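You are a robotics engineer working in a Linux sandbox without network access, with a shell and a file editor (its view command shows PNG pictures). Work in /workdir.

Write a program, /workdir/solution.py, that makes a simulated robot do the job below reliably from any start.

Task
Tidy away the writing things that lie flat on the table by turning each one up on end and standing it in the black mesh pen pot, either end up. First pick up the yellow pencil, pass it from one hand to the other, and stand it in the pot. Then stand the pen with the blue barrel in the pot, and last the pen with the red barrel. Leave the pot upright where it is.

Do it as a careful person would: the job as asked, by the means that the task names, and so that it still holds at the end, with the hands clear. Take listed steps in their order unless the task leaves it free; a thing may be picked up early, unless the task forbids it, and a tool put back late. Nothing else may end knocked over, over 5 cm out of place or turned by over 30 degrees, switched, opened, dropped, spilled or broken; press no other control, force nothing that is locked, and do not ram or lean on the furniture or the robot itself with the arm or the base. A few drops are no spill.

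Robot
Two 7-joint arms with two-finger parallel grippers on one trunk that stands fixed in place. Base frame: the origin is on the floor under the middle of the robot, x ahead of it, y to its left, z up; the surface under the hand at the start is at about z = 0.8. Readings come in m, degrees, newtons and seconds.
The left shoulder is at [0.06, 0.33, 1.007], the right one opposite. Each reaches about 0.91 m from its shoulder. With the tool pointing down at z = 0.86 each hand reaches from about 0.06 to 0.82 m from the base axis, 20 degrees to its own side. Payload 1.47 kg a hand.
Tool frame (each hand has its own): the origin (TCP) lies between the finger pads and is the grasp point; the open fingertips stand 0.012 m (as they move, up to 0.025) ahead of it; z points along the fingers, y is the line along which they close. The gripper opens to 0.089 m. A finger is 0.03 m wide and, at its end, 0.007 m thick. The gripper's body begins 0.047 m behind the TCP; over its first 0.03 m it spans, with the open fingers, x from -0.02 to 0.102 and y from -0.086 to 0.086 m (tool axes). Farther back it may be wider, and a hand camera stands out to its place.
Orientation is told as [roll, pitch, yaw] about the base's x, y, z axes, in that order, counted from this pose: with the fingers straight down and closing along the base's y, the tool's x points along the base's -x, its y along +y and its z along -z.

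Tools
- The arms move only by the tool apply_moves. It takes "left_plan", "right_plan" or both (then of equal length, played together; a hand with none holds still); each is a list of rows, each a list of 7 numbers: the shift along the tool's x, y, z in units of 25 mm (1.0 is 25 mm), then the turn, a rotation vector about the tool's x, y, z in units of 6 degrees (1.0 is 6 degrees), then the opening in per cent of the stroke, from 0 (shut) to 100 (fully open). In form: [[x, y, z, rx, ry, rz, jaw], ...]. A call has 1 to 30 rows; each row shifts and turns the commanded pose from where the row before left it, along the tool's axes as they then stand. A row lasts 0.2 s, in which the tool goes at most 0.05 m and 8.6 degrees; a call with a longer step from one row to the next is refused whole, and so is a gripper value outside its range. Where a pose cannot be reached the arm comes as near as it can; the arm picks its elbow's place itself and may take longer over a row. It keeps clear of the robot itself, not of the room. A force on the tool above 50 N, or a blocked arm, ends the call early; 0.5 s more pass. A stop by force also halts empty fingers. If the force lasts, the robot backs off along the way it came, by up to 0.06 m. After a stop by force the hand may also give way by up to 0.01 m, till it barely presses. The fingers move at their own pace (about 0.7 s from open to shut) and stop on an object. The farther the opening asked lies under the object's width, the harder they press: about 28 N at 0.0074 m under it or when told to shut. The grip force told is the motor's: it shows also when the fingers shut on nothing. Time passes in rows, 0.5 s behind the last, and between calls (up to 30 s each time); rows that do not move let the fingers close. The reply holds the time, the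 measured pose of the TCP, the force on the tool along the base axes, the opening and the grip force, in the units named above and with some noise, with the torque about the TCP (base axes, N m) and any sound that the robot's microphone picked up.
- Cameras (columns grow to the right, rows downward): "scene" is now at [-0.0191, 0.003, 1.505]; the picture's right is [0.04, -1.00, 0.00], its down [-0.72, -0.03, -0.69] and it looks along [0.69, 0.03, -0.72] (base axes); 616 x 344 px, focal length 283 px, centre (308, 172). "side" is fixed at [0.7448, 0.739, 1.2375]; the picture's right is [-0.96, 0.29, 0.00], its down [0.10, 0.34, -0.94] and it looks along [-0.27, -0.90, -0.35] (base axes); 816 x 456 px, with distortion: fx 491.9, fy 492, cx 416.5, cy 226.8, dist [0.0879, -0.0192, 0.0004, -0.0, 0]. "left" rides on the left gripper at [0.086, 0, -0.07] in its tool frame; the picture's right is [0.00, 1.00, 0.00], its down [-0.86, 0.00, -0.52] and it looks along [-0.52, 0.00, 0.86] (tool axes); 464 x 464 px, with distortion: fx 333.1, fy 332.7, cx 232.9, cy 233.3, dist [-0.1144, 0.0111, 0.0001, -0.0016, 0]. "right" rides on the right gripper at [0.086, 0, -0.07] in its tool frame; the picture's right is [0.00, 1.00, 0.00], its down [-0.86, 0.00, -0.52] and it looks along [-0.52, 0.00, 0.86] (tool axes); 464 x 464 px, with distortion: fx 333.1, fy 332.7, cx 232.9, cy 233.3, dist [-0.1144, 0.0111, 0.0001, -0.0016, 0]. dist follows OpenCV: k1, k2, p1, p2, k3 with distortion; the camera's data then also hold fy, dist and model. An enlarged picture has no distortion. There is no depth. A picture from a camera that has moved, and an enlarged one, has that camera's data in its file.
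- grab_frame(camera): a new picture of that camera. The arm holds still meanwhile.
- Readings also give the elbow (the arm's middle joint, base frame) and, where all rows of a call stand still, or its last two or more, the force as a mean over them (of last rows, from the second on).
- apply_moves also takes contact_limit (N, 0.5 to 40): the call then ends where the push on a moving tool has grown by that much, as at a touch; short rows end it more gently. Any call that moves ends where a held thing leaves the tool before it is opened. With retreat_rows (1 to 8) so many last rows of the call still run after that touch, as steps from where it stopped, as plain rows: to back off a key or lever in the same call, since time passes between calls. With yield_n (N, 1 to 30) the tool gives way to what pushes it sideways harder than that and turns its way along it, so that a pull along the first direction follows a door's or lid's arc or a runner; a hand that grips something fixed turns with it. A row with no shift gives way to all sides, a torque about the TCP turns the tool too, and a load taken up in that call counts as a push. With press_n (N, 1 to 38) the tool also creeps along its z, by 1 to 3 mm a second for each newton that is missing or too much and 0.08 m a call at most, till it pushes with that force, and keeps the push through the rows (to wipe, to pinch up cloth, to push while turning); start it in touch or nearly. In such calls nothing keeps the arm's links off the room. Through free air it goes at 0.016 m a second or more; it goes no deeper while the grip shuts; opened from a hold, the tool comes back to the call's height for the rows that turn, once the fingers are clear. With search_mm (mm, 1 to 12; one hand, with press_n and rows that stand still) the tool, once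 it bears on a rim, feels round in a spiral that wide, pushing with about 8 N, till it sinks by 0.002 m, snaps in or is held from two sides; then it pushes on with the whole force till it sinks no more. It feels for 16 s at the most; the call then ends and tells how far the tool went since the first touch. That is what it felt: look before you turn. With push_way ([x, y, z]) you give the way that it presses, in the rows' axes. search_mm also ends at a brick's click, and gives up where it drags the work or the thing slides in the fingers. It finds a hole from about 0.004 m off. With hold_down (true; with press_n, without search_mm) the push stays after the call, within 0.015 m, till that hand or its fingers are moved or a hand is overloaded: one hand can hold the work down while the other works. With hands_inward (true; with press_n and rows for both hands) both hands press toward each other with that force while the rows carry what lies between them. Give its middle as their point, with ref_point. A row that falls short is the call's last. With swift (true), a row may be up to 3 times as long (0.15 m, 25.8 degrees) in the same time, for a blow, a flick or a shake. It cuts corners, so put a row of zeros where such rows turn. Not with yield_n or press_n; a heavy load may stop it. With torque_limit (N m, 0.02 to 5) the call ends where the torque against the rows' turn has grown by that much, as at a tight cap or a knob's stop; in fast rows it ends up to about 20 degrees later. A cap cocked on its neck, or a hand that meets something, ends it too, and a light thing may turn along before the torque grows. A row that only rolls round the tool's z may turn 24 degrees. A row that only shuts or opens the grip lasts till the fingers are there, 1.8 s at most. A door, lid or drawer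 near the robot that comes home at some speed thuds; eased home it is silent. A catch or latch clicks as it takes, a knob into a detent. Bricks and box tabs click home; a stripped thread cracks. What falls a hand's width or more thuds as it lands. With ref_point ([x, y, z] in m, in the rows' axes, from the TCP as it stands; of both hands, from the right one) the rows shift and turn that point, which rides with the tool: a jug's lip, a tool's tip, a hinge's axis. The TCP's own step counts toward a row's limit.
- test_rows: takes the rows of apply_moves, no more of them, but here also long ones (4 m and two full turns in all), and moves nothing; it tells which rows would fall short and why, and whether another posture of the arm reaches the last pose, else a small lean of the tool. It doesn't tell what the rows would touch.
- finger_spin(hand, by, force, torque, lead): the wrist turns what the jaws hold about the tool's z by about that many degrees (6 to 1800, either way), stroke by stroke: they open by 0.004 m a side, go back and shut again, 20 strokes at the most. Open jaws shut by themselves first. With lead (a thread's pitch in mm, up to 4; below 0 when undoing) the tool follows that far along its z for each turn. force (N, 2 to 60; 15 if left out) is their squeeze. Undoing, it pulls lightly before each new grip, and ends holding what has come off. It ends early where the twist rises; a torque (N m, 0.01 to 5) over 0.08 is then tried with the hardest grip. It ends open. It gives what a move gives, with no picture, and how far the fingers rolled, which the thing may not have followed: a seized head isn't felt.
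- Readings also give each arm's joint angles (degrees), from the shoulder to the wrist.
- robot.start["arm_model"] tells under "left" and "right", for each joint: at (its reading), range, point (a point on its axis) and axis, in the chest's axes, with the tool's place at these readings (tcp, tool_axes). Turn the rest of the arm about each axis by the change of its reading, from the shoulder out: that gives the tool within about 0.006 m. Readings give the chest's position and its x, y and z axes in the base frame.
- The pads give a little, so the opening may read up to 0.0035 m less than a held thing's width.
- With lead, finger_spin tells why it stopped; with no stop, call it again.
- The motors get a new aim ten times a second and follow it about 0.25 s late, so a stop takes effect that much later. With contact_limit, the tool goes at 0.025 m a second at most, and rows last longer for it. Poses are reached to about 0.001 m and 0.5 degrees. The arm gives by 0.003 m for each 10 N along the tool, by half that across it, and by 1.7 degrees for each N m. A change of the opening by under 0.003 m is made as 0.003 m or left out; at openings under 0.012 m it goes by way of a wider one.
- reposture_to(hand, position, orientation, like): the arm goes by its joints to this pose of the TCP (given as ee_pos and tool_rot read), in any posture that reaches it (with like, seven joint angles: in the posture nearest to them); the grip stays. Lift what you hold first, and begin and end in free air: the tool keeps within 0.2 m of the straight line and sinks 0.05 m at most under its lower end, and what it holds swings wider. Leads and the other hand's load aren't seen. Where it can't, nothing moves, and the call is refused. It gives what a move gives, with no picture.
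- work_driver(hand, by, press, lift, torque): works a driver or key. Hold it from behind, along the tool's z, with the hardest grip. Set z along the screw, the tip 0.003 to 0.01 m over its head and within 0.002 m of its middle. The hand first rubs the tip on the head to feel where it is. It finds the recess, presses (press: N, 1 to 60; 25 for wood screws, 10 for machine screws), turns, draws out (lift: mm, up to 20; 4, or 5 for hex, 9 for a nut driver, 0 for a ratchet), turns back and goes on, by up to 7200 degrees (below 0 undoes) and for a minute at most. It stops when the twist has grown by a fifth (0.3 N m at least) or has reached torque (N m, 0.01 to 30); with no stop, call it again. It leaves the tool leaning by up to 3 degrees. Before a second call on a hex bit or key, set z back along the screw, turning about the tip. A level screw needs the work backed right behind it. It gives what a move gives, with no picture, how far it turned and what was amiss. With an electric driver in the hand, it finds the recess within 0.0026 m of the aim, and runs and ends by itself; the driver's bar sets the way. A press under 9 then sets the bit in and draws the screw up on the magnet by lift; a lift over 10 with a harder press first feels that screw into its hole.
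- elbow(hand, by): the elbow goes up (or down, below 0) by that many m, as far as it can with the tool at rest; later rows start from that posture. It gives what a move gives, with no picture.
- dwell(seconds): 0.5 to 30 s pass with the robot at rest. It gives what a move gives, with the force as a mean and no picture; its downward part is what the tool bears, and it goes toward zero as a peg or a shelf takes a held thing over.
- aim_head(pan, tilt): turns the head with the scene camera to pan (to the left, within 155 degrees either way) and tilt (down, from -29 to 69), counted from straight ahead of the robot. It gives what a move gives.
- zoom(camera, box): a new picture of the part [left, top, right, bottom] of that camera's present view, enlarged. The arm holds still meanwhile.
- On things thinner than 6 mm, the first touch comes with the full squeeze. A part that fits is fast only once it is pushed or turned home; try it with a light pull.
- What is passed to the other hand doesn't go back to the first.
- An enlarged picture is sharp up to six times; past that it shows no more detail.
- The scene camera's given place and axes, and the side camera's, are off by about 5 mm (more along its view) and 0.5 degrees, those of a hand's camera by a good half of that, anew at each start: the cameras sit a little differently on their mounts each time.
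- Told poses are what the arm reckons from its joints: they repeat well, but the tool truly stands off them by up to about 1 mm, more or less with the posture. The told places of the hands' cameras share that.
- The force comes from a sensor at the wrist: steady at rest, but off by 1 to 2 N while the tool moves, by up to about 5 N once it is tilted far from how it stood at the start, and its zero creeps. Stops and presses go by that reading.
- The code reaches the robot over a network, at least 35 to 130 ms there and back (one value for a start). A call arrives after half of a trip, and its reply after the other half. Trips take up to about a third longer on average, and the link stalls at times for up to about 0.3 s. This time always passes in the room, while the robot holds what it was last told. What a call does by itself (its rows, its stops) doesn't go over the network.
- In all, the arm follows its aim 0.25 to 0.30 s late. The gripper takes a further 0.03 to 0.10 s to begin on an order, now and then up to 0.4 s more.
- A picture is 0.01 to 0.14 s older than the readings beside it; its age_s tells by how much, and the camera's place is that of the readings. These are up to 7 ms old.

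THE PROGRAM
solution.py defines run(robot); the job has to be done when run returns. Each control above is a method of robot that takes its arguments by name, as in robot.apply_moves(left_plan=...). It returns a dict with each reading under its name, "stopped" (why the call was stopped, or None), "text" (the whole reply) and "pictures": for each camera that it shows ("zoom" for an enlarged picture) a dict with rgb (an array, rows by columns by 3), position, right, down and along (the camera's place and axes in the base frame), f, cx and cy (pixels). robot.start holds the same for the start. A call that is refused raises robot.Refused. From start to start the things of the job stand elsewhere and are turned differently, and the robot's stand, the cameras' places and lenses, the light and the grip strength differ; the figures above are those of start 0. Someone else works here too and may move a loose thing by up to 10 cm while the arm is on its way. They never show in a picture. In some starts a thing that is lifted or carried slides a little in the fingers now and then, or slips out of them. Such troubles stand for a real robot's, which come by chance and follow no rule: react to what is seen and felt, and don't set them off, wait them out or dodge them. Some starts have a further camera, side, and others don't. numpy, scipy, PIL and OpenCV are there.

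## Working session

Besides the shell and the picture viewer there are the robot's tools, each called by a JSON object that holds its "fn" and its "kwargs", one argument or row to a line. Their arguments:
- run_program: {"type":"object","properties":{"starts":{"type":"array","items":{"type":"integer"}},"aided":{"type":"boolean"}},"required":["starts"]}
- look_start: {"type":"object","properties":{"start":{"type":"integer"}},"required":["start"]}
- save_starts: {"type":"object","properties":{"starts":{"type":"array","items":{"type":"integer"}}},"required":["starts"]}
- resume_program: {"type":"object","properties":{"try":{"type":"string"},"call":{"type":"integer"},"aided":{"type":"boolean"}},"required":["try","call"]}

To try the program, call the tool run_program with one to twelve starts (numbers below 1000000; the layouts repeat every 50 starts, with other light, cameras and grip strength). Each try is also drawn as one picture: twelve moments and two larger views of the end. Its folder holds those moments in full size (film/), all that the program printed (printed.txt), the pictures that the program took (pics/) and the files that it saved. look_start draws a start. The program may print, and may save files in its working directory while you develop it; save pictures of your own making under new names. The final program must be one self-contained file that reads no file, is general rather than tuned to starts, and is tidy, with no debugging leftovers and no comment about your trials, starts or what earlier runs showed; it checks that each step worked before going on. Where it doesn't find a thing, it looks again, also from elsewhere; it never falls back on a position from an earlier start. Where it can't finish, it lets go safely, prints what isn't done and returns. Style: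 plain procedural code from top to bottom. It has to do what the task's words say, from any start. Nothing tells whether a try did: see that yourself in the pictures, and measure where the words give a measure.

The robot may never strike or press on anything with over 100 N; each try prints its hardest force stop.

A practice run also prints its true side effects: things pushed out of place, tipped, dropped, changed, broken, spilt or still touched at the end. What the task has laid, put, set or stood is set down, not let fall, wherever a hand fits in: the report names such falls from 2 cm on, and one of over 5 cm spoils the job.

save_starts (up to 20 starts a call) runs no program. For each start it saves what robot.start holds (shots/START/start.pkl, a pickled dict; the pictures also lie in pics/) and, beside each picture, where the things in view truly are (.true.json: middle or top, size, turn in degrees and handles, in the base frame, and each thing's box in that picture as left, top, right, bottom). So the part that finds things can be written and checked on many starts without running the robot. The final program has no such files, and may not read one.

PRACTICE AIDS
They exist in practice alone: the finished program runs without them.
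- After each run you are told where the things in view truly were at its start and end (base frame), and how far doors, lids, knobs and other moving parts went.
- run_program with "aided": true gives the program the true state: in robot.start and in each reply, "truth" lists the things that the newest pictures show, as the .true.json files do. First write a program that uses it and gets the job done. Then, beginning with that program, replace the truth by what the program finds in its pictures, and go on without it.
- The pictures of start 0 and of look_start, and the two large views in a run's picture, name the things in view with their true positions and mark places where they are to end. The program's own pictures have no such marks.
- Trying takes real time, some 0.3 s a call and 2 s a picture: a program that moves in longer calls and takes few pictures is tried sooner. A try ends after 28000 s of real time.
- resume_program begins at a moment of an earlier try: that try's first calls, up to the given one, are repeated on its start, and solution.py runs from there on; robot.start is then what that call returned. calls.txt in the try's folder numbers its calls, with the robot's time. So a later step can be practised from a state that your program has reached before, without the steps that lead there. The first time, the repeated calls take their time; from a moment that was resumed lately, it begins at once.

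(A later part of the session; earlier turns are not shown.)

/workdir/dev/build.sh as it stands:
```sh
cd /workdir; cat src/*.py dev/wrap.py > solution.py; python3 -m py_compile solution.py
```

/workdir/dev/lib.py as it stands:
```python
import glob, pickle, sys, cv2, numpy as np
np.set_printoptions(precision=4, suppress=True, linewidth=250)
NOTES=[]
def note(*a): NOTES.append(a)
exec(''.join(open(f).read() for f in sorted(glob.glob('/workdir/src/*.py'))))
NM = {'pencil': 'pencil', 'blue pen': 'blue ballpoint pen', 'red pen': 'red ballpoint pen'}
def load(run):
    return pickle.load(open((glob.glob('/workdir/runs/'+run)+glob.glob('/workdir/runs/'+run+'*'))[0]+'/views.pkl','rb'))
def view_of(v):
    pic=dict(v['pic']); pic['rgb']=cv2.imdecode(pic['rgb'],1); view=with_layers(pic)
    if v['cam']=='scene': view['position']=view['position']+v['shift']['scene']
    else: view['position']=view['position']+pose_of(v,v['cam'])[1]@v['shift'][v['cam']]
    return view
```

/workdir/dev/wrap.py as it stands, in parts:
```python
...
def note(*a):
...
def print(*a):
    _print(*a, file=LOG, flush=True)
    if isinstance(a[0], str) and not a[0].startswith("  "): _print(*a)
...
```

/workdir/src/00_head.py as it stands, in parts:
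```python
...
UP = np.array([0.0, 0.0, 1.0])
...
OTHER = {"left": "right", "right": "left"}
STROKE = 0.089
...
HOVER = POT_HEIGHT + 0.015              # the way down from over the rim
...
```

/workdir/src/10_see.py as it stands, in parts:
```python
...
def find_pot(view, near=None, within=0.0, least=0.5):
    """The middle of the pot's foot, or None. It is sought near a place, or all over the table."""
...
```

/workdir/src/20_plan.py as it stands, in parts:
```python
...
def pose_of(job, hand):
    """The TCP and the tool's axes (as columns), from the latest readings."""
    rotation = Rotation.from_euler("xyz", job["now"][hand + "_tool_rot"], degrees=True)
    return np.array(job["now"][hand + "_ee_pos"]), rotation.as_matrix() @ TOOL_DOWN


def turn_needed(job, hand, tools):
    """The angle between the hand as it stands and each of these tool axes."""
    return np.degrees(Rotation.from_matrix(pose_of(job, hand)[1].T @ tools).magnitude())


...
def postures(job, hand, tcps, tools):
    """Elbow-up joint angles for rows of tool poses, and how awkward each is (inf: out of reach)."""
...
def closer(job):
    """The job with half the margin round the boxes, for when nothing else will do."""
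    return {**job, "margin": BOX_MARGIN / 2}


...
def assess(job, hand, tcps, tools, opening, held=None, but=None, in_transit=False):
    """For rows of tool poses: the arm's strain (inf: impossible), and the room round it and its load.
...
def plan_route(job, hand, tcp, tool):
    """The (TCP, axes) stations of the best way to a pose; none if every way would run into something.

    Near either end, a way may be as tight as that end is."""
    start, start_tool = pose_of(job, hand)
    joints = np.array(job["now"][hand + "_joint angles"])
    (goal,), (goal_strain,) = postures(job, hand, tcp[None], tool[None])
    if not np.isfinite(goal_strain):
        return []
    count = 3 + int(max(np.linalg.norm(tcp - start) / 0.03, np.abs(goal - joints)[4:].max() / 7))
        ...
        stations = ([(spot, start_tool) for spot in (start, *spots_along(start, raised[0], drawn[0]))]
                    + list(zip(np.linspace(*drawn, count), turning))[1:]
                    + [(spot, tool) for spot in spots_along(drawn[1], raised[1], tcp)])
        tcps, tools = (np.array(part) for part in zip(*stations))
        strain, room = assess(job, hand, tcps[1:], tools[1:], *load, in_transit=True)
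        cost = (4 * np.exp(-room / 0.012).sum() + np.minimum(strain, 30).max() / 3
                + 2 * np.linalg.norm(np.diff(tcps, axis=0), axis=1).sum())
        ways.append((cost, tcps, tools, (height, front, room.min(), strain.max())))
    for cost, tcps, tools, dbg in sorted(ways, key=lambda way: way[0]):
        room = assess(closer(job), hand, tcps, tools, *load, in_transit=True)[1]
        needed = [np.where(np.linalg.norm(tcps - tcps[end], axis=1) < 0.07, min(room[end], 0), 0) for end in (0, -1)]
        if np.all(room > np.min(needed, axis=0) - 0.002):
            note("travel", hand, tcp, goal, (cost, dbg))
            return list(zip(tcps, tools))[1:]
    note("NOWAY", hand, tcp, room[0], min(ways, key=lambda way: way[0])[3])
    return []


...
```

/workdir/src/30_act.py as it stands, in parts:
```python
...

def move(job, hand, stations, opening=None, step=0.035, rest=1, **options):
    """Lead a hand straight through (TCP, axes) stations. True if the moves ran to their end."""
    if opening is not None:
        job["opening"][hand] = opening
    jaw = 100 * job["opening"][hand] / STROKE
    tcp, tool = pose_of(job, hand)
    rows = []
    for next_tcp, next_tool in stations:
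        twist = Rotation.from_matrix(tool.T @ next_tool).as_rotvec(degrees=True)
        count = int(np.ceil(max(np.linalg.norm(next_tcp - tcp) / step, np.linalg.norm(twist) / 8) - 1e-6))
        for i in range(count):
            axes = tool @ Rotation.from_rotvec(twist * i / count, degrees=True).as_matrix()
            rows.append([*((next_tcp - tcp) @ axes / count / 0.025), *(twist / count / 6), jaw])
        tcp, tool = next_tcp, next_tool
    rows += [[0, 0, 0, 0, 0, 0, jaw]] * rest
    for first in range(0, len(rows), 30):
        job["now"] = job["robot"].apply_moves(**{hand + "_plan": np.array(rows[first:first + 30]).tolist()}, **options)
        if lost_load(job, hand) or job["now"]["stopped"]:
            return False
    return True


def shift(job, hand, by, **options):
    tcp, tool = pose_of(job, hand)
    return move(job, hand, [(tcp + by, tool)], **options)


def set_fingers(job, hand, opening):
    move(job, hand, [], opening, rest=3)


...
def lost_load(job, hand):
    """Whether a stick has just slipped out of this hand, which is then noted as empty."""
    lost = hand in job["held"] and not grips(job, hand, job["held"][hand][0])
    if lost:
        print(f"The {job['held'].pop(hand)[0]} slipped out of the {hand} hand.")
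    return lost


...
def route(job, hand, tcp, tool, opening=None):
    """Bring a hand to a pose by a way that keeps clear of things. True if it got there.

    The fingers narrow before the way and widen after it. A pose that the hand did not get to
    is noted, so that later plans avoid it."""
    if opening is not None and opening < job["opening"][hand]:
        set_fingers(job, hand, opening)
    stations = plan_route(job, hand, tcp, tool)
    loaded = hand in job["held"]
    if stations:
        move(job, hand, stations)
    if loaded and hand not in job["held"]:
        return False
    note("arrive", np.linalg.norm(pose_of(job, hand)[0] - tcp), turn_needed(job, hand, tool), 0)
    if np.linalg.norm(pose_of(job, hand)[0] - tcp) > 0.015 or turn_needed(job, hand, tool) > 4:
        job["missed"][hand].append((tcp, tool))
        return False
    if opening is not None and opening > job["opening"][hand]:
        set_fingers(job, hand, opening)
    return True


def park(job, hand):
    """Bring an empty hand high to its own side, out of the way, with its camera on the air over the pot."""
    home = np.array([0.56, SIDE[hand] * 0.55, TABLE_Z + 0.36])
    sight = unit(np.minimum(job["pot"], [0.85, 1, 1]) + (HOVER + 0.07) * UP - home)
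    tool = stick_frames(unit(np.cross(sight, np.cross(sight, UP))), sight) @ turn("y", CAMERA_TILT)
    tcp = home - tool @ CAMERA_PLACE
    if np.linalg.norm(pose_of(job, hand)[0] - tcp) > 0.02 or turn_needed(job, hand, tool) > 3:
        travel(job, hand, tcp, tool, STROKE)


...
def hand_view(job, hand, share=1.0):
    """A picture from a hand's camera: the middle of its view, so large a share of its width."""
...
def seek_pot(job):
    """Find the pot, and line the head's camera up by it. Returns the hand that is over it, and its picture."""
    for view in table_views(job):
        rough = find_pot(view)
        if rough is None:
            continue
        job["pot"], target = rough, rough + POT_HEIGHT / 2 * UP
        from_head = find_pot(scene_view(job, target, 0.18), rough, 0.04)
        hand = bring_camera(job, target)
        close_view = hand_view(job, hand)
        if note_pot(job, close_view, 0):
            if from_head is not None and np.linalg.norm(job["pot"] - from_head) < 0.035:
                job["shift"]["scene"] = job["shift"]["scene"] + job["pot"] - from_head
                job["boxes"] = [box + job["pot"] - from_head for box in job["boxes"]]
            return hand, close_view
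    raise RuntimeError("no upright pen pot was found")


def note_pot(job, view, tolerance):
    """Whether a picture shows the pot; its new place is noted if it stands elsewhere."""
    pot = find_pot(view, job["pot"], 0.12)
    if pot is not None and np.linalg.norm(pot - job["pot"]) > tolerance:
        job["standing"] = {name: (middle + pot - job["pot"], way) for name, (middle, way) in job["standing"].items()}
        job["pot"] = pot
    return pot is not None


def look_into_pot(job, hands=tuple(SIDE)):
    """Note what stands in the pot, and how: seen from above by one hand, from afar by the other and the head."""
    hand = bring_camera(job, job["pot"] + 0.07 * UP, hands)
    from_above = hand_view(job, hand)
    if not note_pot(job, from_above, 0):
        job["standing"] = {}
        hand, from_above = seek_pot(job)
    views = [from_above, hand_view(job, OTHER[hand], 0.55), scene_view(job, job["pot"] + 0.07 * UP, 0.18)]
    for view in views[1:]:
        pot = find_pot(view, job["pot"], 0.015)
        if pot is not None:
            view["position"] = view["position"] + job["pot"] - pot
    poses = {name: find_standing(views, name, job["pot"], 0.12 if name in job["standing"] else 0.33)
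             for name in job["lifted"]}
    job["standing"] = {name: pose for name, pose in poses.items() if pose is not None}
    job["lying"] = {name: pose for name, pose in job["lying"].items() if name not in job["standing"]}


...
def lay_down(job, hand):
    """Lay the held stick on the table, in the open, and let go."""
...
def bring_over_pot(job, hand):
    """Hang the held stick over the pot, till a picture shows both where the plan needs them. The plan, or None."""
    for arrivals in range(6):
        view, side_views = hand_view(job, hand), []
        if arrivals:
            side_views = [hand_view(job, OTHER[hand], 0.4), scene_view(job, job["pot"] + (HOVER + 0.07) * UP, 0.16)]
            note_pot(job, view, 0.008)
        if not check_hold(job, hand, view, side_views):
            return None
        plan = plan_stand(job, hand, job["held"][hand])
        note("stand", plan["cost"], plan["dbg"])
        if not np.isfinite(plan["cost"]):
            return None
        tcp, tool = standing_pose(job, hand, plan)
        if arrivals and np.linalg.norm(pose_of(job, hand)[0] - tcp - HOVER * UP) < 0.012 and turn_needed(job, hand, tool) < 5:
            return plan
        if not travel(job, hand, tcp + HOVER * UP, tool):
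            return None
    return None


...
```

```bash
cd /workdir && python3 - <<'E'
s=open('src/30_act.py').read()
a=s.index("def note_pot("); b=s.index("def look_into_pot")
s=s[:a]+'''def note_pot(job, pot):
    """Note the pot's place; what stands in it goes along."""
    job["standing"] = {name: (middle + pot - job["pot"], way) for name, (middle, way) in job["standing"].items()}
    job["pot"] = pot


def pot_has_moved(job, side_view):
    """Whether a picture from the parked hand clearly shows the pot at a new place, which is then noted."""
    pot = find_pot(side_view, job["pot"], 0.12, least=0.7)
    moved = pot is not None and np.linalg.norm(pot - job["pot"]) > 0.025
    if moved:
        note_pot(job, pot)
    return moved


'''+s[b:]
s=s.replace('''        close_view = hand_view(job, hand)
        if note_pot(job, close_view, 0):
            if from_head is not None and np.linalg.norm(job["pot"] - from_head) < 0.035:
                job["shift"]["scene"] = job["shift"]["scene"] + job["pot"] - from_head
                job["boxes"] = [box + job["pot"] - from_head for box in job["boxes"]]
            return hand, close_view
''','''        from_above = hand_view(job, hand)
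        pot = find_pot(from_above, rough, 0.12)
        if pot is None:
            continue
        job["pot"] = pot
        if from_head is not None and np.linalg.norm(pot - from_head) < 0.035:
            job["shift"]["scene"] = job["shift"]["scene"] + pot - from_head
            job["boxes"] = [box + pot - from_head for box in job["boxes"]]
        return hand, from_above
''')
s=s.replace('''    if not note_pot(job, from_above, 0):
        job["standing"] = {}
        hand, from_above = seek_pot(job)
''','''    pot = find_pot(from_above, job["pot"], 0.12)
    if pot is None:
        job["standing"] = {}
        hand, from_above = seek_pot(job)
    else:
        note_pot(job, pot)
''')
s=s.replace('''            note_pot(job, view, 0.008)
        if not check_hold''','''            if pot_has_moved(job, side_views[0]):
                lay_down(job, hand)
                return None
        if not check_hold''')
s=s.replace('''    view = hand_view(job, hand)
    if hand not in job["held"] or pose_of(job, hand)[0][2] > tcp[2] + 0.01 or find_pot(view, job["pot"], 0.004, 0.4) is None:
        note_pot(job, view, 0.008)
        job["blocked"].append(plan["spot"])
        move(job, hand, [(tcp + HOVER * UP, tool)], step=0.01)
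        return False
''','''    moved = pot_has_moved(job, hand_view(job, OTHER[hand], 0.55))
    if moved or hand not in job["held"] or pose_of(job, hand)[0][2] > tcp[2] + 0.01:
        job["blocked"].append(plan["spot"])
        move(job, hand, [(tcp + HOVER * UP, tool)], step=0.01)
        if moved and hand in job["held"]:
            lay_down(job, hand)
        return False
''')
open('src/30_act.py','w').write(s)
E
bash dev/build.sh; grep -n -B7 -A3 "arrive 0.154" runs/022_start180/log.txt | cut -c1-200;  grep -n -B7 -A1 "arrive 0.2985" runs/022_start130/log.txt | cut -c1-200; grep -n -B3 -A12 "swing -11.75" runs/022_start136/log.txt | cut -c1-200
```

```text
122-  # lying blue pen [0.7412 -0.079 0.8353] 0.6101 err [1.2 0 -0.1]
123-  # lying red pen [0.5259 -0.155 4.326] 0.898 err [0.9 2 -0.1]
124-  # pick blue pen right shift 12.47 (-1 -15 0 0.035 0.018) 
125-65 145.8 r 3 travel>route>set_fingers [0.6367, -0.0889, 1.0585] w 0.03 F [0.6, 0.2, -0.8] q [27, 31, -17, 62, 23, 88, -88]   
126-  # travel right [0.7507 -0.0686 0.888] [22.23 50.75 -6.221 59.01 14.24 57.9 144.7] (30.45 (1.18 1 0.0041 inf)) 
127-66 147.8 r 30 pick_up>travel>route [0.6362, -0.0902, 1.1348] w 0.03 F [0.6, 0.0, -1.2] q [19, 47, -12, 21, 26, 111, -80]   
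128-67 152.6 r 21 pick_up>travel>route [0.6373, 0.0337, 0.868] w 0.03 F [0.6, 0.2, -0.9] q [36, 48, -14, 65, 29, 68, -20]   
129:  # arrive 0.154 165 0 
130-68 zoom scene view 22 <genexpr>>table_views
131-  # lying blue pen [0.7403 -0.08 0.8425] 0.5676 err [0.3 -1 0.3]
132-  # lying red pen [0.5259 -0.155 4.324] 0.899 err [0.9 2 -0.3]
198-  # arrive 0.0009 0.2298 0 
199-99 zoom right view 32 put_away>pick_up
200-  # lying blue pen [0.7393 -0.0804 0.8228] 0.8456 err [-0.7 -1.4 -0.9]
201-  # pick blue pen right shift 14.34 (-1 -15 0 0.035 0.018) 
202-  # travel right [0.7489 -0.0702 0.888] [22.38 49.96 -6.409 60.41 14.26 57.22 145.3] (30.28 (1.18 0.68 0.0015 inf)) 
203-100 203.6 r 30 pick_up>travel>route [0.6803, -0.0979, 1.1789] w 0.0221 F [0.5, 0.5, 0.0] q [29, 33, -33, 49, 45, 89, 53]   
204-101 205.8 r 30 pick_up>travel>route [0.6785, -0.0863, 1.1777] w 0.0221 F [0.2, 0.2, 0.2] q [22, 46, -33, 22, 45, 101, 98]   
205:  # arrive 0.2985 50 0 
206-102 zoom scene view 33 <genexpr>>table_views
110-  # arrive 0.0025 0.4343 0 
111-59 143.7 r 3 travel>route>set_fingers [0.5945, -0.4447, 1.1623] w 0.0883 F [0.0, 0.3, 0.0] q [-5, 21, -36, 69, 52, 106, 76]   
112-60 zoom left view 16 stand_in_pot>bring_over_pot
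113:  # held pencil full 1 ends [0.0285 0.012] swing -11.75 slide 0.0115 skew 0.005 misfit 0.0001 cost 0.0077 
114-  # hold left tilt 56.5 mid [17.7 -0.2 53.5] elev 11.7 TRUE mid [32.2 0 56.4] tilt 26 z [0.873, 0.885]
115-  # stand 2.677 (15 60 0 5 0.1023) 
116-  # travel left [0.7323 0.0117 1.061] [36.64 40.35 -15.76 54.46 0.2575 61.93 -136.4] (1.675 (1.1 1 0.0332 0.3575)) 
117-61 151.0 l 29 bring_over_pot>travel>route [0.7317, 0.0118, 1.0615] w 0.0068 F [0.0, 0.3, -0.6] q [44, 42, -30, 54, 11, 62, -140] inhand [31 0 57]  
118-  # arrive 0.0007 0.3878 0 
119-62 zoom left view 17 stand_in_pot>bring_over_pot
120-63 zoom right view 18 stand_in_pot>bring_over_pot
121-64 zoom scene view 19 stand_in_pot>bring_over_pot
122-  # pot [0.7308 -0.0188] 1.075 err [2.8 -0.8]
123-  # held pencil full 1 ends [0.0035 0.0025] swing -0.75 slide 0.002 skew 0.005 misfit 0.0003 cost -0.0526 
124-  # hold left tilt 45.5 mid [30.9 -0.3 55] elev 68.2 TRUE mid [31 0.1 56.5] tilt 68 z [0.917, 1.08]
125-  # stand 1.042 (15 30 0 5 0.0997) 
```

```bash
cd /workdir && python3 - <<'E'
import sys; sys.path.insert(0,'dev')
from lib import *
v=load('022_start130')[33]; print(v['now']['text'][:700]); print(list(v['now']))
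E
cat runs/019*/log.txt runs/02*/log.txt | grep "# travel" | grep -c "inf))"; cat runs/019*/log.txt runs/02*/log.txt | grep -c "# travel"; for f in runs/019*/log.txt runs/02*/log.txt; do awk -v f=$f '/# travel/{t=$0; bad=($0~/inf\)\)/)} /# arrive/{if(bad||$3>0.008||$4>3){n=split(t,a," "); print substr(f,6,12),a[3],a[n-4],a[n-3],a[n-2],a[n-1],a[n],"->",$3,$4}; bad=0}' $f; done | grep -v 021_start130 | head -30
```

```text
t: 205.8
left_ee_pos: [0.5718, 0.4405, 1.1682]
left_tool_rot: [0.0, -42.9, -82.8]
left_contact_force: [0.0, 0.2, 0.3]
left_wrist_torque: [-0.03, 0.01, -0.02]
left_gripper_width: 0.0888
left_grasp_force: 0.1
left_joint angles: [-11.9, 23.1, -28.8, 64.1, 51.1, 114.3, 70.3]
left_elbow: [0.2088, 0.387, 1.2591]
right_ee_pos: [0.6785, -0.0863, 1.1777]
right_tool_rot: [-12.3, -19.6, 99.3]
right_contact_force: [0.2, 0.2, 0.2]
right_wrist_torque: [-0.04, 0.02, -0.01]
right_gripper_width: 0.0221
right_grasp_force: 0.1
right_joint angles: [21.7, 46.0, -33.0, 21.8, 45.2, 101.3, 97.9]
right_elbow: [0.2949, -0.267, 1.179]
right hand out of reach, approached as far as the arm can: row 8 (row 8: the arm is 
['stopped', 'text', 't', 'left_ee_pos', 'left_tool_rot', 'left_contact_force', 'left_wrist_torque', 'left_gripper_width', 'left_grasp_force', 'left_joint angles', 'left_elbow', 'right_ee_pos', 'right_tool_rot', 'right_contact_force', 'right_wrist_torque', 'right_gripper_width', 'right_grasp_force', 'right_joint angles', 'right_elbow', 'right hand out of reach, approached as far as the arm can', "right joints allow a turn about the tool's z of", 'chest position', 'chest axes', 'head pan, tilt']
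5
1115
021_start129 right (118.2 (0.8 0.52 -0.0052 inf)) -> 0.0009 0.3564
022_start130 right (30.28 (1.18 0.68 0.0015 inf)) -> 0.2985 50
022_start180 right (30.45 (1.18 1 0.0041 inf)) -> 0.154 165
```

```bash
cd /workdir && python3 - <<'E'
s=open('src/20_plan.py').read()
a=s.index("    for cost, tcps, tools, dbg in sorted"); b=s.index('    note("NOWAY"')
s=s[:a]+'''    for cost, tcps, tools, dbg in sorted(ways, key=lambda way: way[0]):
        room = assess(closer(job), hand, tcps, tools, *load, in_transit=True)[1]
        near_start, near_goal = (np.linalg.norm(tcps - end, axis=1) < 0.07 for end in (start, tcp))
        clear = room + 0.002 > np.minimum(near_start * min(room[0], 0), near_goal * min(room[-1], 0))
        in_reach = np.isfinite(postures(job, hand, tcps, tools)[1])
        if clear.all() and in_reach[in_reach.argmax():].all():
            note("travel", hand, tcp, goal, (cost, dbg))
            return list(zip(tcps, tools))[1:]
'''+s[b:]
s=s.replace("none if every way would run into something.","none if every way is blocked or out of reach.")
open('src/20_plan.py','w').write(s)
s=open('src/30_act.py').read()
a=s.index("def move("); b=s.index("def shift(")
s=s[:a]+'''def move(job, hand, stations, opening=None, step=0.035, rest=1, **options):
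    """Lead a hand straight through (TCP, axes) stations. False if it was stopped, fell short or lost its load."""
    if opening is not None:
        job["opening"][hand] = opening
    jaw = 100 * job["opening"][hand] / STROKE
    tcp, tool = pose_of(job, hand)
    rows, aims = [], []
    for next_tcp, next_tool in stations:
        twist = Rotation.from_matrix(tool.T @ next_tool).as_rotvec(degrees=True)
        count = int(np.ceil(max(np.linalg.norm(next_tcp - tcp) / step, np.linalg.norm(twist) / 8) - 1e-6))
        for spot in np.linspace(tcp, next_tcp, count + 1)[1:]:
            rows.append([*((spot - tcp) @ tool / 0.025), *(twist / count / 6), jaw])
            tcp, tool = spot, tool @ Rotation.from_rotvec(twist / count, degrees=True).as_matrix()
            aims.append((tcp, tool))
    rows += [[0, 0, 0, 0, 0, 0, jaw]] * rest
    aims += [(tcp, tool)] * rest
    for first in range(0, len(rows), 30):
        plan = np.array(rows[first:first + 30]).tolist()
        job["now"] = job["robot"].apply_moves(**{hand + "_plan": plan}, **options)
        if lost_load(job, hand) or job["now"]["stopped"] or not is_at(job, hand, *aims[first + len(plan) - 1], 0.02, 5):
            return False
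    return True


def is_at(job, hand, tcp, tool, distance, angle):
    """Whether a hand stands within a distance and an angle of a pose."""
    return np.linalg.norm(pose_of(job, hand)[0] - tcp) < distance and turn_needed(job, hand, tool) < angle


'''+s[b:]
s=s.replace("    if np.linalg.norm(pose_of(job, hand)[0] - tcp) > 0.015 or turn_needed(job, hand, tool) > 4:","    if not is_at(job, hand, tcp, tool, 0.015, 4):")
s=s.replace("    if np.linalg.norm(pose_of(job, hand)[0] - tcp) > 0.02 or turn_needed(job, hand, tool) > 3:","    if not is_at(job, hand, tcp, tool, 0.02, 3):")
s=s.replace("if arrivals and np.linalg.norm(pose_of(job, hand)[0] - tcp - HOVER * UP) < 0.012 and turn_needed(job, hand, tool) < 5:","if arrivals and is_at(job, hand, tcp + HOVER * UP, tool, 0.012, 5):")
open('src/30_act.py','w').write(s)
E
bash dev/build.sh; grep -c is_at src/30_act.py
```

```text
5
```

{"fn": "run_program", "kwargs": {
  "starts": [136,180,150,151,152,153,154,155,156,157,158,159],
  "aided": true
}}

```text
start 136: the program ran to its end; ended at 320 s after 147 calls; force stops 0; side effects: none; picture: runs/023_start136/film.png
truly, at the start (base frame, m): pencil middle [0.735, 0.214, 0.804], turned 47.0 degrees; pen pot middle [0.728, -0.018, 0.849], turned -71.0 degrees; blue ballpoint pen middle [0.748, -0.127, 0.805], turned -6.0 degrees; red ballpoint pen middle [0.585, -0.052, 0.805], turned 118.0 degrees; red pen button middle [0.619, -0.113, 0.805], slid to -0.0 (shut 0.0, open 0.005); visit form middle [0.495, -0.442, 0.8], its own corners [[0.359, -0.329, 0.8], [0.352, -0.545, 0.801], [0.631, -0.555, 0.8], [0.638, -0.339, 0.8]], 100% lying open; blue pen button middle [0.679, -0.12, 0.805], slid to -0.0 (shut 0.0, open 0.005)
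truly, at the end (base frame, m): pencil middle [0.757, -0.007, 0.889], turned 25.0 degrees; pen pot middle [0.728, -0.018, 0.849], turned -71.0 degrees; blue ballpoint pen middle [0.721, -0.01, 0.859], turned -124.0 degrees; red ballpoint pen middle [0.721, -0.023, 0.859], turned -43.0 degrees; visit form middle [0.495, -0.442, 0.8], its own corners [[0.359, -0.329, 0.8], [0.352, -0.545, 0.801], [0.631, -0.555, 0.8], [0.638, -0.339, 0.8]], 100% lying open; lab request pad middle [0.587, 0.615, 0.805], turned -84.0 degrees; charging dock middle [0.745, -0.65, 0.823], turned -90.0 degrees
truly, parts that move: red pen button slides from 0 (shut) to 5 (open) mm: -0 at the start, -0 to -0 on the way, -0 at the end; blue pen button slides from 0 (shut) to 5 (open) mm: -0 at the start, -0 to -0 on the way, -0 at the end; teal clipboard clip turns from 0 (shut) to 50 (open) degrees: -0 at the start, -0 to -0 on the way, -0 at the end; teal clipboard latch turns from 0 (shut) to 30 (open) degrees: -0 at the start, -0 to -0 on the way, -0 at the end; teal clipboard lid turns from 0 (shut) to 110 (open) degrees: 91.1 at the start, 91.1 to 91.1 on the way, 91.1 at the end; black pen button slides from 0 (shut) to 5 (open) mm: -0 at the start, -0 to -0 on the way, -0 at the end; teal clipboard pen flap turns from 0 (shut) to 91 (open) degrees: -0 at the start, -0 to -0 on the way, -0 at the end
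The pencil slipped out of the left hand.
All three stand in the pot.

start 180: the program ran to its end; ended at 287 s after 139 calls; force stops 0; side effects: none; picture: runs/023_start180/film.png
truly, at the start (base frame, m): pencil middle [0.641, 0.327, 0.804], turned -92.0 degrees; pen pot middle [0.632, -0.065, 0.849], turned 99.0 degrees; blue ballpoint pen middle [0.74, -0.079, 0.805], turned 48.0 degrees; red ballpoint pen middle [0.525, -0.157, 0.805], turned -112.0 degrees; red pen button middle [0.55, -0.092, 0.805], slid to -0.0 (shut 0.0, open 0.005)
truly, at the end (base frame, m): pencil middle [0.663, -0.063, 0.889], turned 3.0 degrees; pen pot middle [0.632, -0.065, 0.849], turned 99.0 degrees; blue ballpoint pen middle [0.635, -0.093, 0.869], turned 105.0 degrees; red ballpoint pen middle [0.652, -0.071, 0.874], turned -15.0 degrees; visit form middle [0.495, -0.492, 0.8], its own corners [[0.359, -0.379, 0.8], [0.352, -0.595, 0.801], [0.631, -0.605, 0.8], [0.638, -0.389, 0.8]], 100% lying open; lab request pad middle [0.561, 0.565, 0.805], turned -84.0 degrees; blue pen button middle [0.638, -0.1, 0.938], slid to -0.0 (shut 0.0, open 0.005); teal clipboard latch middle [0.826, -0.098, 1.063], turned to -0.0 degrees (shut 0.0, open 30.0); rubber stamp middle [0.766, 0.635, 0.839], turned -82.0 degrees
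truly, parts that move: red pen button slides from 0 (shut) to 5 (open) mm: -0 at the start, -0 to -0 on the way, -0 at the end; teal clipboard latch turns from 0 (shut) to 30 (open) degrees: -0 at the start, -0 to -0 on the way, -0 at the end; blue pen button slides from 0 (shut) to 5 (open) mm: -0 at the start, -0 to -0 on the way, -0 at the end; teal clipboard lid turns from 0 (shut) to 110 (open) degrees: 91.1 at the start, 91.1 to 91.1 on the way, 91.1 at the end; teal clipboard clip turns from 0 (shut) to 50 (open) degrees: -0 at the start, -0 to -0 on the way, -0 at the end; teal clipboard pen flap turns from 0 (shut) to 91 (open) degrees: -0 at the start, -0 to -0 on the way, -0 at the end; left top drawer slides from 0 (shut) to 420 (open) mm: 0 at the start, 0 to 0 on the way, 0 at the end; ink pad lid turns from 0 (shut) to 115 (open) degrees: -0 at the start, -0 to -0 on the way, -0 at the end
All three stand in the pot.

start 150: the program ran to its end; ended at 270 s after 124 calls; force stops 0; side effects: none; picture: runs/023_start150/film.png
truly, at the start (base frame, m): pencil middle [0.618, 0.167, 0.804], turned 76.0 degrees; pen pot middle [0.732, 0.156, 0.849], turned -95.0 degrees; blue ballpoint pen middle [0.652, -0.016, 0.805], turned -98.0 degrees; red ballpoint pen middle [0.546, -0.093, 0.805], turned -76.0 degrees; red pen button middle [0.528, -0.025, 0.805], slid to -0.0 (shut 0.0, open 0.005)
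truly, at the end (base frame, m): pencil middle [0.759, 0.168, 0.887], turned 28.0 degrees; pen pot middle [0.732, 0.156, 0.849], turned -95.0 degrees; blue ballpoint pen middle [0.753, 0.151, 0.875], turned -16.0 degrees; red ballpoint pen middle [0.745, 0.174, 0.867], turned -167.0 degrees; visit form middle [0.495, -0.442, 0.8], its own corners [[0.359, -0.329, 0.8], [0.352, -0.545, 0.801], [0.631, -0.555, 0.8], [0.638, -0.339, 0.8]], 100% lying open; red pen button middle [0.764, 0.179, 0.933], slid to -0.0 (shut 0.0, open 0.005); lab request pad middle [0.581, 0.615, 0.805], turned -84.0 degrees; rubber stamp middle [0.786, 0.685, 0.839], turned -82.0 degrees; charging dock middle [0.745, -0.65, 0.823], turned -90.0 degrees
truly, parts that move: red pen button slides from 0 (shut) to 5 (open) mm: -0 at the start, -0 to -0 on the way, -0 at the end; teal clipboard latch turns from 0 (shut) to 30 (open) degrees: -0 at the start, -0 to -0 on the way, -0 at the end; teal clipboard clip turns from 0 (shut) to 50 (open) degrees: -0 at the start, -0 to -0 on the way, -0 at the end; teal clipboard lid turns from 0 (shut) to 110 (open) degrees: 91.1 at the start, 91.1 to 91.1 on the way, 91.1 at the end; blue pen button slides from 0 (shut) to 5 (open) mm: -0 at the start, -0 to -0 on the way, -0 at the end; black pen button slides from 0 (shut) to 5 (open) mm: -0 at the start, -0 to -0 on the way, -0 at the end; teal clipboard pen flap turns from 0 (shut) to 91 (open) degrees: -0 at the start, -0 to -0 on the way, -0 at the end
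All three stand in the pot.

start 151: the program ran to its end; ended at 398 s after 185 calls; force stops 0; side effects: none; picture: runs/023_start151/film.png
truly, at the start (base frame, m): pencil middle [0.53, 0.383, 0.804], turned 2.0 degrees; pen pot middle [0.689, 0.146, 0.849], turned 106.0 degrees; blue ballpoint pen middle [0.646, -0.025, 0.805], turned 28.0 degrees; red ballpoint pen middle [0.568, -0.13, 0.805], turned -130.0 degrees; blue pen button middle [0.585, -0.058, 0.805], slid to -0.0 (shut 0.0, open 0.005); teal clipboard latch middle [0.776, 0.002, 1.063], turned to -0.0 degrees (shut 0.0, open 30.0); red pen button middle [0.612, -0.076, 0.805], slid to -0.0 (shut 0.0, open 0.005); teal clipboard lid middle [0.765, 0.025, 0.941], turned to 91.1 degrees (shut 0.0, open 110.0)
truly, at the end (base frame, m): pencil middle [0.718, 0.146, 0.888], turned 178.0 degrees; pen pot middle [0.689, 0.146, 0.849], turned 106.0 degrees; blue ballpoint pen middle [0.684, 0.152, 0.859], turned 30.0 degrees; red ballpoint pen middle [0.705, 0.151, 0.864], turned -155.0 degrees; red pen button middle [0.729, 0.163, 0.928], slid to -0.0 (shut 0.0, open 0.005); blue pen button middle [0.649, 0.132, 0.916], slid to -0.0 (shut 0.0, open 0.005); visit form middle [0.445, -0.392, 0.8], its own corners [[0.309, -0.279, 0.8], [0.302, -0.495, 0.801], [0.581, -0.505, 0.8], [0.588, -0.289, 0.8]], 100% lying open; teal clipboard clip middle [0.76, 0.147, 0.941], turned to -0.0 degrees (shut 0.0, open 50.0); charging dock middle [0.695, -0.6, 0.823], turned -90.0 degrees; lab request pad middle [0.556, 0.665, 0.805], turned -84.0 degrees; lined note sheet middle [0.44, -0.652, 0.8], its own corners [[0.295, -0.552, 0.801], [0.306, -0.767, 0.8], [0.585, -0.753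, 0.8], [0.574, -0.537, 0.8]], 100% lying open
truly, parts that move: blue pen button slides from 0 (shut) to 5 (open) mm: -0 at the start, -0 to -0 on the way, -0 at the end; teal clipboard latch turns from 0 (shut) to 30 (open) degrees: -0 at the start, -0 to -0 on the way, -0 at the end; red pen button slides from 0 (shut) to 5 (open) mm: -0 at the start, -0 to -0 on the way, -0 at the end; teal clipboard lid turns from 0 (shut) to 110 (open) degrees: 91.1 at the start, 91.1 to 91.1 on the way, 91.1 at the end; teal clipboard clip turns from 0 (shut) to 50 (open) degrees: -0 at the start, -0 to -0 on the way, -0 at the end; black pen button slides from 0 (shut) to 5 (open) mm: -0 at the start, -0 to -0 on the way, -0 at the end; teal clipboard pen flap turns from 0 (shut) to 91 (open) degrees: -0 at the start, -0 to -0 on the way, -0 at the end; left top drawer slides from 0 (shut) to 420 (open) mm: 0 at the start, 0 to 0 on the way, 0 at the end
The pencil slipped out of the right hand.
All three stand in the pot.

start 152: the program ran to its end; ended at 334 s after 164 calls; force stops 0; side effects: none; picture: runs/023_start152/film.png
truly, at the start (base frame, m): pencil middle [0.597, 0.031, 0.804], turned 8.0 degrees; pen pot middle [0.673, 0.122, 0.849], turned -106.0 degrees; blue ballpoint pen middle [0.664, -0.063, 0.805], turned -19.0 degrees; red ballpoint pen middle [0.488, -0.134, 0.805], turned -175.0 degrees; red pen button middle [0.557, -0.127, 0.805], slid to -0.0 (shut 0.0, open 0.005); blue pen button middle [0.598, -0.041, 0.805], slid to -0.0 (shut 0.0, open 0.005)
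truly, at the end (base frame, m): pencil middle [0.703, 0.122, 0.888], turned 5.0 degrees; pen pot middle [0.673, 0.122, 0.849], turned -106.0 degrees; blue ballpoint pen middle [0.687, 0.108, 0.865], turned 137.0 degrees; red ballpoint pen middle [0.69, 0.145, 0.878], turned 52.0 degrees; lab request pad middle [0.629, 0.565, 0.805], turned -84.0 degrees; visit form middle [0.545, -0.492, 0.8], its own corners [[0.409, -0.379, 0.8], [0.402, -0.595, 0.801], [0.681, -0.605, 0.8], [0.688, -0.389, 0.8]], 100% lying open; blue pen button middle [0.705, 0.092, 0.93], slid to -0.0 (shut 0.0, open 0.005)
truly, parts that move: red pen button slides from 0 (shut) to 5 (open) mm: -0 at the start, -0 to -0 on the way, -0 at the end; blue pen button slides from 0 (shut) to 5 (open) mm: -0 at the start, -0 to -0 on the way, -0 at the end; teal clipboard latch turns from 0 (shut) to 30 (open) degrees: -0 at the start, -0 to -0 on the way, -0 at the end; teal clipboard clip turns from 0 (shut) to 50 (open) degrees: -0 at the start, -0 to -0 on the way, -0 at the end; teal clipboard lid turns from 0 (shut) to 110 (open) degrees: 91.1 at the start, 91.1 to 91.1 on the way, 91.1 at the end; teal clipboard pen flap turns from 0 (shut) to 91 (open) degrees: -0 at the start, -0 to -0 on the way, -0 at the end
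The pencil slipped out of the right hand.
The pencil slipped out of the right hand.
All three stand in the pot.

start 153: the program ran to its end; ended at 257 s after 124 calls; force stops 0; side effects: none; picture: runs/023_start153/film.png
truly, at the start (base frame, m): pencil middle [0.739, 0.341, 0.804], turned 113.0 degrees; pen pot middle [0.702, 0.129, 0.849], turned 111.0 degrees; blue ballpoint pen middle [0.62, -0.136, 0.805], turned -28.0 degrees; red ballpoint pen middle [0.519, -0.002, 0.805], turned -167.0 degrees; lab request pad middle [0.529, 0.665, 0.805], turned -84.0 degrees; screen cloth middle [0.442, 0.84, 0.801], its own corners [[0.362, 0.915, 0.801], [0.369, 0.77, 0.801], [0.514, 0.77, 0.801], [0.507, 0.914, 0.801]], 100% lying open
truly, at the end (base frame, m): pencil middle [0.718, 0.116, 0.879], turned 148.0 degrees; pen pot middle [0.702, 0.129, 0.849], turned 111.0 degrees; blue ballpoint pen middle [0.705, 0.136, 0.858], turned 173.0 degrees; red ballpoint pen middle [0.706, 0.158, 0.878], turned 77.0 degrees; visit form middle [0.495, -0.392, 0.8], its own corners [[0.359, -0.279, 0.8], [0.352, -0.495, 0.801], [0.631, -0.505, 0.8], [0.638, -0.289, 0.8]], 100% lying open; lab request pad middle [0.529, 0.665, 0.805], turned -84.0 degrees; blue pen button middle [0.744, 0.131, 0.916], slid to -0.0 (shut 0.0, open 0.005); charging dock middle [0.745, -0.6, 0.823], turned -90.0 degrees; teal clipboard clip middle [0.81, 0.147, 0.941], turned to -0.0 degrees (shut 0.0, open 50.0); lined note sheet middle [0.49, -0.652, 0.8], its own corners [[0.345, -0.552, 0.801], [0.356, -0.767, 0.8], [0.635, -0.753, 0.8], [0.624, -0.537, 0.8]], 100% lying open
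truly, parts that move: teal clipboard clip turns from 0 (shut) to 50 (open) degrees: -0 at the start, -0 to -0 on the way, -0 at the end; teal clipboard lid turns from 0 (shut) to 110 (open) degrees: 91.1 at the start, 91.1 to 91.1 on the way, 91.1 at the end; teal clipboard latch turns from 0 (shut) to 30 (open) degrees: -0 at the start, -0 to -0 on the way, -0 at the end; teal clipboard pen flap turns from 0 (shut) to 91 (open) degrees: -0 at the start, -0 to -0 on the way, -0 at the end; red pen button slides from 0 (shut) to 5 (open) mm: -0 at the start, -0 to -0 on the way, -0 at the end; blue pen button slides from 0 (shut) to 5 (open) mm: -0 at the start, -0 to -0 on the way, -0 at the end; black pen button slides from 0 (shut) to 5 (open) mm: -0 at the start, -0 to -0 on the way, -0 at the end; left top drawer slides from 0 (shut) to 420 (open) mm: 0 at the start, 0 to 0 on the way, 0 at the end
All three stand in the pot.

start 154: the program ran to its end; ended at 273 s after 129 calls; force stops 0; side effects: none; picture: runs/023_start154/film.png
truly, at the start (base frame, m): pencil middle [0.781, 0.243, 0.804], turned 163.0 degrees; pen pot middle [0.715, -0.059, 0.849], turned 58.0 degrees; blue ballpoint pen middle [0.683, -0.165, 0.805], turned 5.0 degrees; red ballpoint pen middle [0.534, -0.154, 0.805], turned 92.0 degrees; red pen button middle [0.537, -0.224, 0.805], slid to -0.0 (shut 0.0, open 0.005)
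truly, at the end (base frame, m): pencil middle [0.731, -0.059, 0.875], turned 170.0 degrees; pen pot middle [0.715, -0.059, 0.849], turned 58.0 degrees; blue ballpoint pen middle [0.715, -0.09, 0.875], turned -77.0 degrees; red ballpoint pen middle [0.714, -0.03, 0.869], turned -89.0 degrees; visit form middle [0.495, -0.492, 0.8], its own corners [[0.359, -0.379, 0.8], [0.352, -0.595, 0.801], [0.631, -0.605, 0.8], [0.638, -0.389, 0.8]], 100% lying open; lab request pad middle [0.581, 0.565, 0.805], turned -84.0 degrees; teal clipboard latch middle [0.826, -0.098, 1.063], turned to -0.0 degrees (shut 0.0, open 30.0); blue pen button middle [0.715, -0.088, 0.945], slid to -0.0 (shut 0.0, open 0.005); rubber stamp middle [0.786, 0.635, 0.839], turned -82.0 degrees
truly, parts that move: red pen button slides from 0 (shut) to 5 (open) mm: -0 at the start, -0 to -0 on the way, -0 at the end; teal clipboard latch turns from 0 (shut) to 30 (open) degrees: -0 at the start, -0 to -0 on the way, -0 at the end; blue pen button slides from 0 (shut) to 5 (open) mm: -0 at the start, -0 to -0 on the way, -0 at the end; teal clipboard clip turns from 0 (shut) to 50 (open) degrees: -0 at the start, -0 to -0 on the way, -0 at the end; teal clipboard lid turns from 0 (shut) to 110 (open) degrees: 91.1 at the start, 91.1 to 91.1 on the way, 91.1 at the end; black pen button slides from 0 (shut) to 5 (open) mm: -0 at the start, -0 to -0 on the way, -0 at the end; teal clipboard pen flap turns from 0 (shut) to 91 (open) degrees: -0 at the start, -0 to -0 on the way, -0 at the end; left top drawer slides from 0 (shut) to 420 (open) mm: 0 at the start, 0 to 0 on the way, 0 at the end
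All three stand in the pot.

start 155: the program ran to its end; ended at 368 s after 174 calls; force stops 0; side effects: none; picture: runs/023_start155/film.png
truly, at the start (base frame, m): pencil middle [0.739, 0.333, 0.804], turned 84.0 degrees; pen pot middle [0.696, 0.028, 0.849], turned -41.0 degrees; blue ballpoint pen middle [0.612, -0.082, 0.805], turned -92.0 degrees; red ballpoint pen middle [0.437, -0.125, 0.805], turned -166.0 degrees; teal clipboard latch middle [0.776, -0.048, 1.063], turned to -0.0 degrees (shut 0.0, open 30.0); visit form middle [0.445, -0.442, 0.8], its own corners [[0.309, -0.329, 0.8], [0.302, -0.545, 0.801], [0.581, -0.555, 0.8], [0.588, -0.339, 0.8]], 100% lying open
truly, at the end (base frame, m): pencil middle [0.712, 0.031, 0.876], turned 25.0 degrees; pen pot middle [0.696, 0.028, 0.849], turned -41.0 degrees; blue ballpoint pen middle [0.721, 0.017, 0.878], turned -28.0 degrees; red ballpoint pen middle [0.681, 0.019, 0.871], turned -117.0 degrees; visit form middle [0.445, -0.442, 0.8], its own corners [[0.309, -0.329, 0.8], [0.302, -0.545, 0.801], [0.581, -0.555, 0.8], [0.588, -0.339, 0.8]], 100% lying open; lab request pad middle [0.556, 0.615, 0.805], turned -84.0 degrees; charging dock middle [0.695, -0.65, 0.823], turned -90.0 degrees; teal clipboard clip middle [0.76, 0.097, 0.941], turned to -0.0 degrees (shut 0.0, open 50.0); rubber stamp middle [0.761, 0.685, 0.839], turned -82.0 degrees
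truly, parts that move: teal clipboard latch turns from 0 (shut) to 30 (open) degrees: -0 at the start, -0 to -0 on the way, -0 at the end; teal clipboard clip turns from 0 (shut) to 50 (open) degrees: -0 at the start, -0 to -0 on the way, -0 at the end; teal clipboard lid turns from 0 (shut) to 110 (open) degrees: 91.1 at the start, 91.1 to 91.1 on the way, 91.1 at the end; blue pen button slides from 0 (shut) to 5 (open) mm: -0 at the start, -0 to -0 on the way, -0 at the end; teal clipboard pen flap turns from 0 (shut) to 91 (open) degrees: -0 at the start, -0 to -0 on the way, -0 at the end; red pen button slides from 0 (shut) to 5 (open) mm: -0 at the start, -0 to -0 on the way, -0 at the end; black pen button slides from 0 (shut) to 5 (open) mm: -0 at the start, -0 to -0 on the way, -0 at the end; left top drawer slides from 0 (shut) to 420 (open) mm: 0 at the start, 0 to 0 on the way, 0 at the end
The pencil slipped out of the right hand.
The pencil slipped out of the right hand.
All three stand in the pot.

start 156: the program ran to its end; ended at 285 s after 144 calls; force stops 0; side effects: none; picture: runs/023_start156/film.png
truly, at the start (base frame, m): pencil middle [0.793, 0.353, 0.804], turned -126.0 degrees; pen pot middle [0.692, 0.025, 0.849], turned -167.0 degrees; blue ballpoint pen middle [0.741, -0.079, 0.805], turned 8.0 degrees; red ballpoint pen middle [0.607, -0.186, 0.805], turned -78.0 degrees; screen cloth middle [0.442, 0.79, 0.801], its own corners [[0.362, 0.865, 0.801], [0.369, 0.72, 0.801], [0.514, 0.72, 0.801], [0.507, 0.864, 0.801]], 100% lying open
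truly, at the end (base frame, m): pencil middle [0.721, 0.027, 0.887], turned 179.0 degrees; pen pot middle [0.692, 0.025, 0.849], turned -167.0 degrees; blue ballpoint pen middle [0.708, 0.048, 0.869], turned -118.0 degrees; red ballpoint pen middle [0.698, -0.003, 0.869], turned 131.0 degrees; visit form middle [0.495, -0.442, 0.8], its own corners [[0.359, -0.329, 0.8], [0.352, -0.545, 0.801], [0.631, -0.555, 0.8], [0.638, -0.339, 0.8]], 100% lying open; lab request pad middle [0.599, 0.615, 0.805], turned -84.0 degrees; charging dock middle [0.745, -0.65, 0.823], turned -90.0 degrees
truly, parts that move: teal clipboard latch turns from 0 (shut) to 30 (open) degrees: -0 at the start, -0 to -0 on the way, -0 at the end; teal clipboard lid turns from 0 (shut) to 110 (open) degrees: 91.1 at the start, 91.1 to 91.1 on the way, 91.1 at the end; teal clipboard clip turns from 0 (shut) to 50 (open) degrees: -0 at the start, -0 to -0 on the way, -0 at the end; blue pen button slides from 0 (shut) to 5 (open) mm: -0 at the start, -0 to -0 on the way, -0 at the end; black pen button slides from 0 (shut) to 5 (open) mm: -0 at the start, -0 to -0 on the way, -0 at the end; teal clipboard pen flap turns from 0 (shut) to 91 (open) degrees: -0 at the start, -0 to -0 on the way, -0 at the end; red pen button slides from 0 (shut) to 5 (open) mm: -0 at the start, -0 to -0 on the way, -0 at the end; left top drawer slides from 0 (shut) to 420 (open) mm: 0 at the start, 0 to 0 on the way, 0 at the end
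The pencil slipped out of the left hand.
All three stand in the pot.

start 157: the program ran to its end; ended at 266 s after 127 calls; force stops 0; side effects: none; picture: runs/023_start157/film.png
truly, at the start (base frame, m): pencil middle [0.629, 0.193, 0.804], turned 10.0 degrees; pen pot middle [0.674, -0.039, 0.849], turned -82.0 degrees; blue ballpoint pen middle [0.648, -0.17, 0.805], turned -26.0 degrees; red ballpoint pen middle [0.468, -0.142, 0.805], turned -84.0 degrees; red pen button middle [0.46, -0.073, 0.805], slid to -0.0 (shut 0.0, open 0.005); blue pen button middle [0.585, -0.141, 0.805], slid to -0.0 (shut 0.0, open 0.005); visit form middle [0.495, -0.442, 0.8], its own corners [[0.359, -0.329, 0.8], [0.352, -0.545, 0.801], [0.631, -0.555, 0.8], [0.638, -0.339, 0.8]], 100% lying open; teal clipboard latch middle [0.826, -0.048, 1.063], turned to -0.0 degrees (shut 0.0, open 30.0)
truly, at the end (base frame, m): pencil middle [0.704, -0.033, 0.888], turned 11.0 degrees; pen pot middle [0.674, -0.039, 0.849], turned -82.0 degrees; blue ballpoint pen middle [0.676, -0.043, 0.858], turned 170.0 degrees; red ballpoint pen middle [0.67, -0.011, 0.869], turned -59.0 degrees; visit form middle [0.495, -0.442, 0.8], its own corners [[0.359, -0.329, 0.8], [0.352, -0.545, 0.801], [0.631, -0.555, 0.8], [0.638, -0.339, 0.8]], 100% lying open; lab request pad middle [0.475, 0.577, 0.805], turned -84.0 degrees; rubber stamp middle [0.68, 0.647, 0.839], turned -82.0 degrees; charging dock middle [0.745, -0.65, 0.823], turned -90.0 degrees
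truly, parts that move: red pen button slides from 0 (shut) to 5 (open) mm: -0 at the start, -0 to -0 on the way, -0 at the end; blue pen button slides from 0 (shut) to 5 (open) mm: -0 at the start, -0 to -0 on the way, -0 at the end; teal clipboard latch turns from 0 (shut) to 30 (open) degrees: -0 at the start, -0 to -0 on the way, -0 at the end; teal clipboard clip turns from 0 (shut) to 50 (open) degrees: -0 at the start, -0 to -0 on the way, -0 at the end; teal clipboard lid turns from 0 (shut) to 110 (open) degrees: 91.1 at the start, 91.1 to 91.1 on the way, 91.1 at the end; black pen button slides from 0 (shut) to 5 (open) mm: -0 at the start, -0 to -0 on the way, -0 at the end; teal clipboard pen flap turns from 0 (shut) to 91 (open) degrees: -0 at the start, -0 to -0 on the way, -0 at the end
All three stand in the pot.

start 158: the program ran to its end; ended at 287 s after 135 calls; force stops 0; side effects: none; picture: runs/023_start158/film.png
truly, at the start (base frame, m): pencil middle [0.671, 0.302, 0.804], turned 175.0 degrees; pen pot middle [0.722, -0.031, 0.849], turned 56.0 degrees; blue ballpoint pen middle [0.83, -0.17, 0.805], turned 92.0 degrees; red ballpoint pen middle [0.622, -0.093, 0.805], turned -108.0 degrees
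truly, at the end (base frame, m): pencil middle [0.737, -0.033, 0.874], turned 175.0 degrees; pen pot middle [0.722, -0.031, 0.849], turned 56.0 degrees; blue ballpoint pen middle [0.735, -0.057, 0.869], turned 125.0 degrees; red ballpoint pen middle [0.722, -0.001, 0.878], turned 95.0 degrees; visit form middle [0.545, -0.442, 0.8], its own corners [[0.409, -0.329, 0.8], [0.402, -0.545, 0.801], [0.681, -0.555, 0.8], [0.688, -0.339, 0.8]], 100% lying open; lab request pad middle [0.611, 0.615, 0.805], turned -84.0 degrees; lined note sheet middle [0.54, -0.702, 0.8], its own corners [[0.395, -0.602, 0.801], [0.406, -0.817, 0.8], [0.685, -0.803, 0.8], [0.674, -0.587, 0.8]], 100% lying open
truly, parts that move: teal clipboard lid turns from 0 (shut) to 110 (open) degrees: 91.1 at the start, 91.1 to 91.1 on the way, 91.1 at the end; teal clipboard latch turns from 0 (shut) to 30 (open) degrees: -0 at the start, -0 to -0 on the way, -0 at the end; red pen button slides from 0 (shut) to 5 (open) mm: -0 at the start, -0 to -0 on the way, -0 at the end; teal clipboard clip turns from 0 (shut) to 50 (open) degrees: -0 at the start, -0 to -0 on the way, -0 at the end; blue pen button slides from 0 (shut) to 5 (open) mm: -0 at the start, -0 to -0 on the way, -0 at the end; black pen button slides from 0 (shut) to 5 (open) mm: -0 at the start, -0 to -0 on the way, -0 at the end; teal clipboard pen flap turns from 0 (shut) to 91 (open) degrees: -0 at the start, -0 to -0 on the way, -0 at the end; left top drawer slides from 0 (shut) to 420 (open) mm: 0 at the start, 0 to 0 on the way, 0 at the end
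All three stand in the pot.

start 159: the program ran to its end; ended at 334 s after 157 calls; force stops 0; side effects: none; picture: runs/023_start159/film.png
truly, at the start (base frame, m): pencil middle [0.709, 0.237, 0.804], turned -107.0 degrees; pen pot middle [0.758, 0.022, 0.849], turned -39.0 degrees; blue ballpoint pen middle [0.621, -0.119, 0.805], turned 98.0 degrees; red ballpoint pen middle [0.581, -0.01, 0.805], turned -173.0 degrees
truly, at the end (base frame, m): pencil middle [0.76, 0.052, 0.888], turned 85.0 degrees; pen pot middle [0.758, 0.022, 0.849], turned -39.0 degrees; blue ballpoint pen middle [0.773, -0.006, 0.875], turned -1.0 degrees; red ballpoint pen middle [0.733, 0.007, 0.878], turned -140.0 degrees; visit form middle [0.495, -0.442, 0.8], its own corners [[0.359, -0.329, 0.8], [0.352, -0.545, 0.801], [0.631, -0.555, 0.8], [0.638, -0.339, 0.8]], 100% lying open; lab request pad middle [0.53, 0.615, 0.805], turned -84.0 degrees; charging dock middle [0.745, -0.65, 0.823], turned -90.0 degrees; rubber stamp middle [0.735, 0.685, 0.839], turned -82.0 degrees
truly, parts that move: teal clipboard latch turns from 0 (shut) to 30 (open) degrees: -0 at the start, -0 to -0 on the way, -0 at the end; blue pen button slides from 0 (shut) to 5 (open) mm: -0 at the start, -0 to -0 on the way, -0 at the end; teal clipboard lid turns from 0 (shut) to 110 (open) degrees: 91.1 at the start, 91.1 to 91.1 on the way, 91.1 at the end; teal clipboard clip turns from 0 (shut) to 50 (open) degrees: -0 at the start, -0 to -0 on the way, -0 at the end; teal clipboard pen flap turns from 0 (shut) to 91 (open) degrees: -0 at the start, -0 to -0 on the way, -0 at the end; red pen button slides from 0 (shut) to 5 (open) mm: -0 at the start, -0 to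 -0 on the way, -0 at the end; black pen button slides from 0 (shut) to 5 (open) mm: -0 at the start, -0 to -0 on the way, -0 at the end
The pencil slipped out of the left hand.
All three stand in the pot.
```

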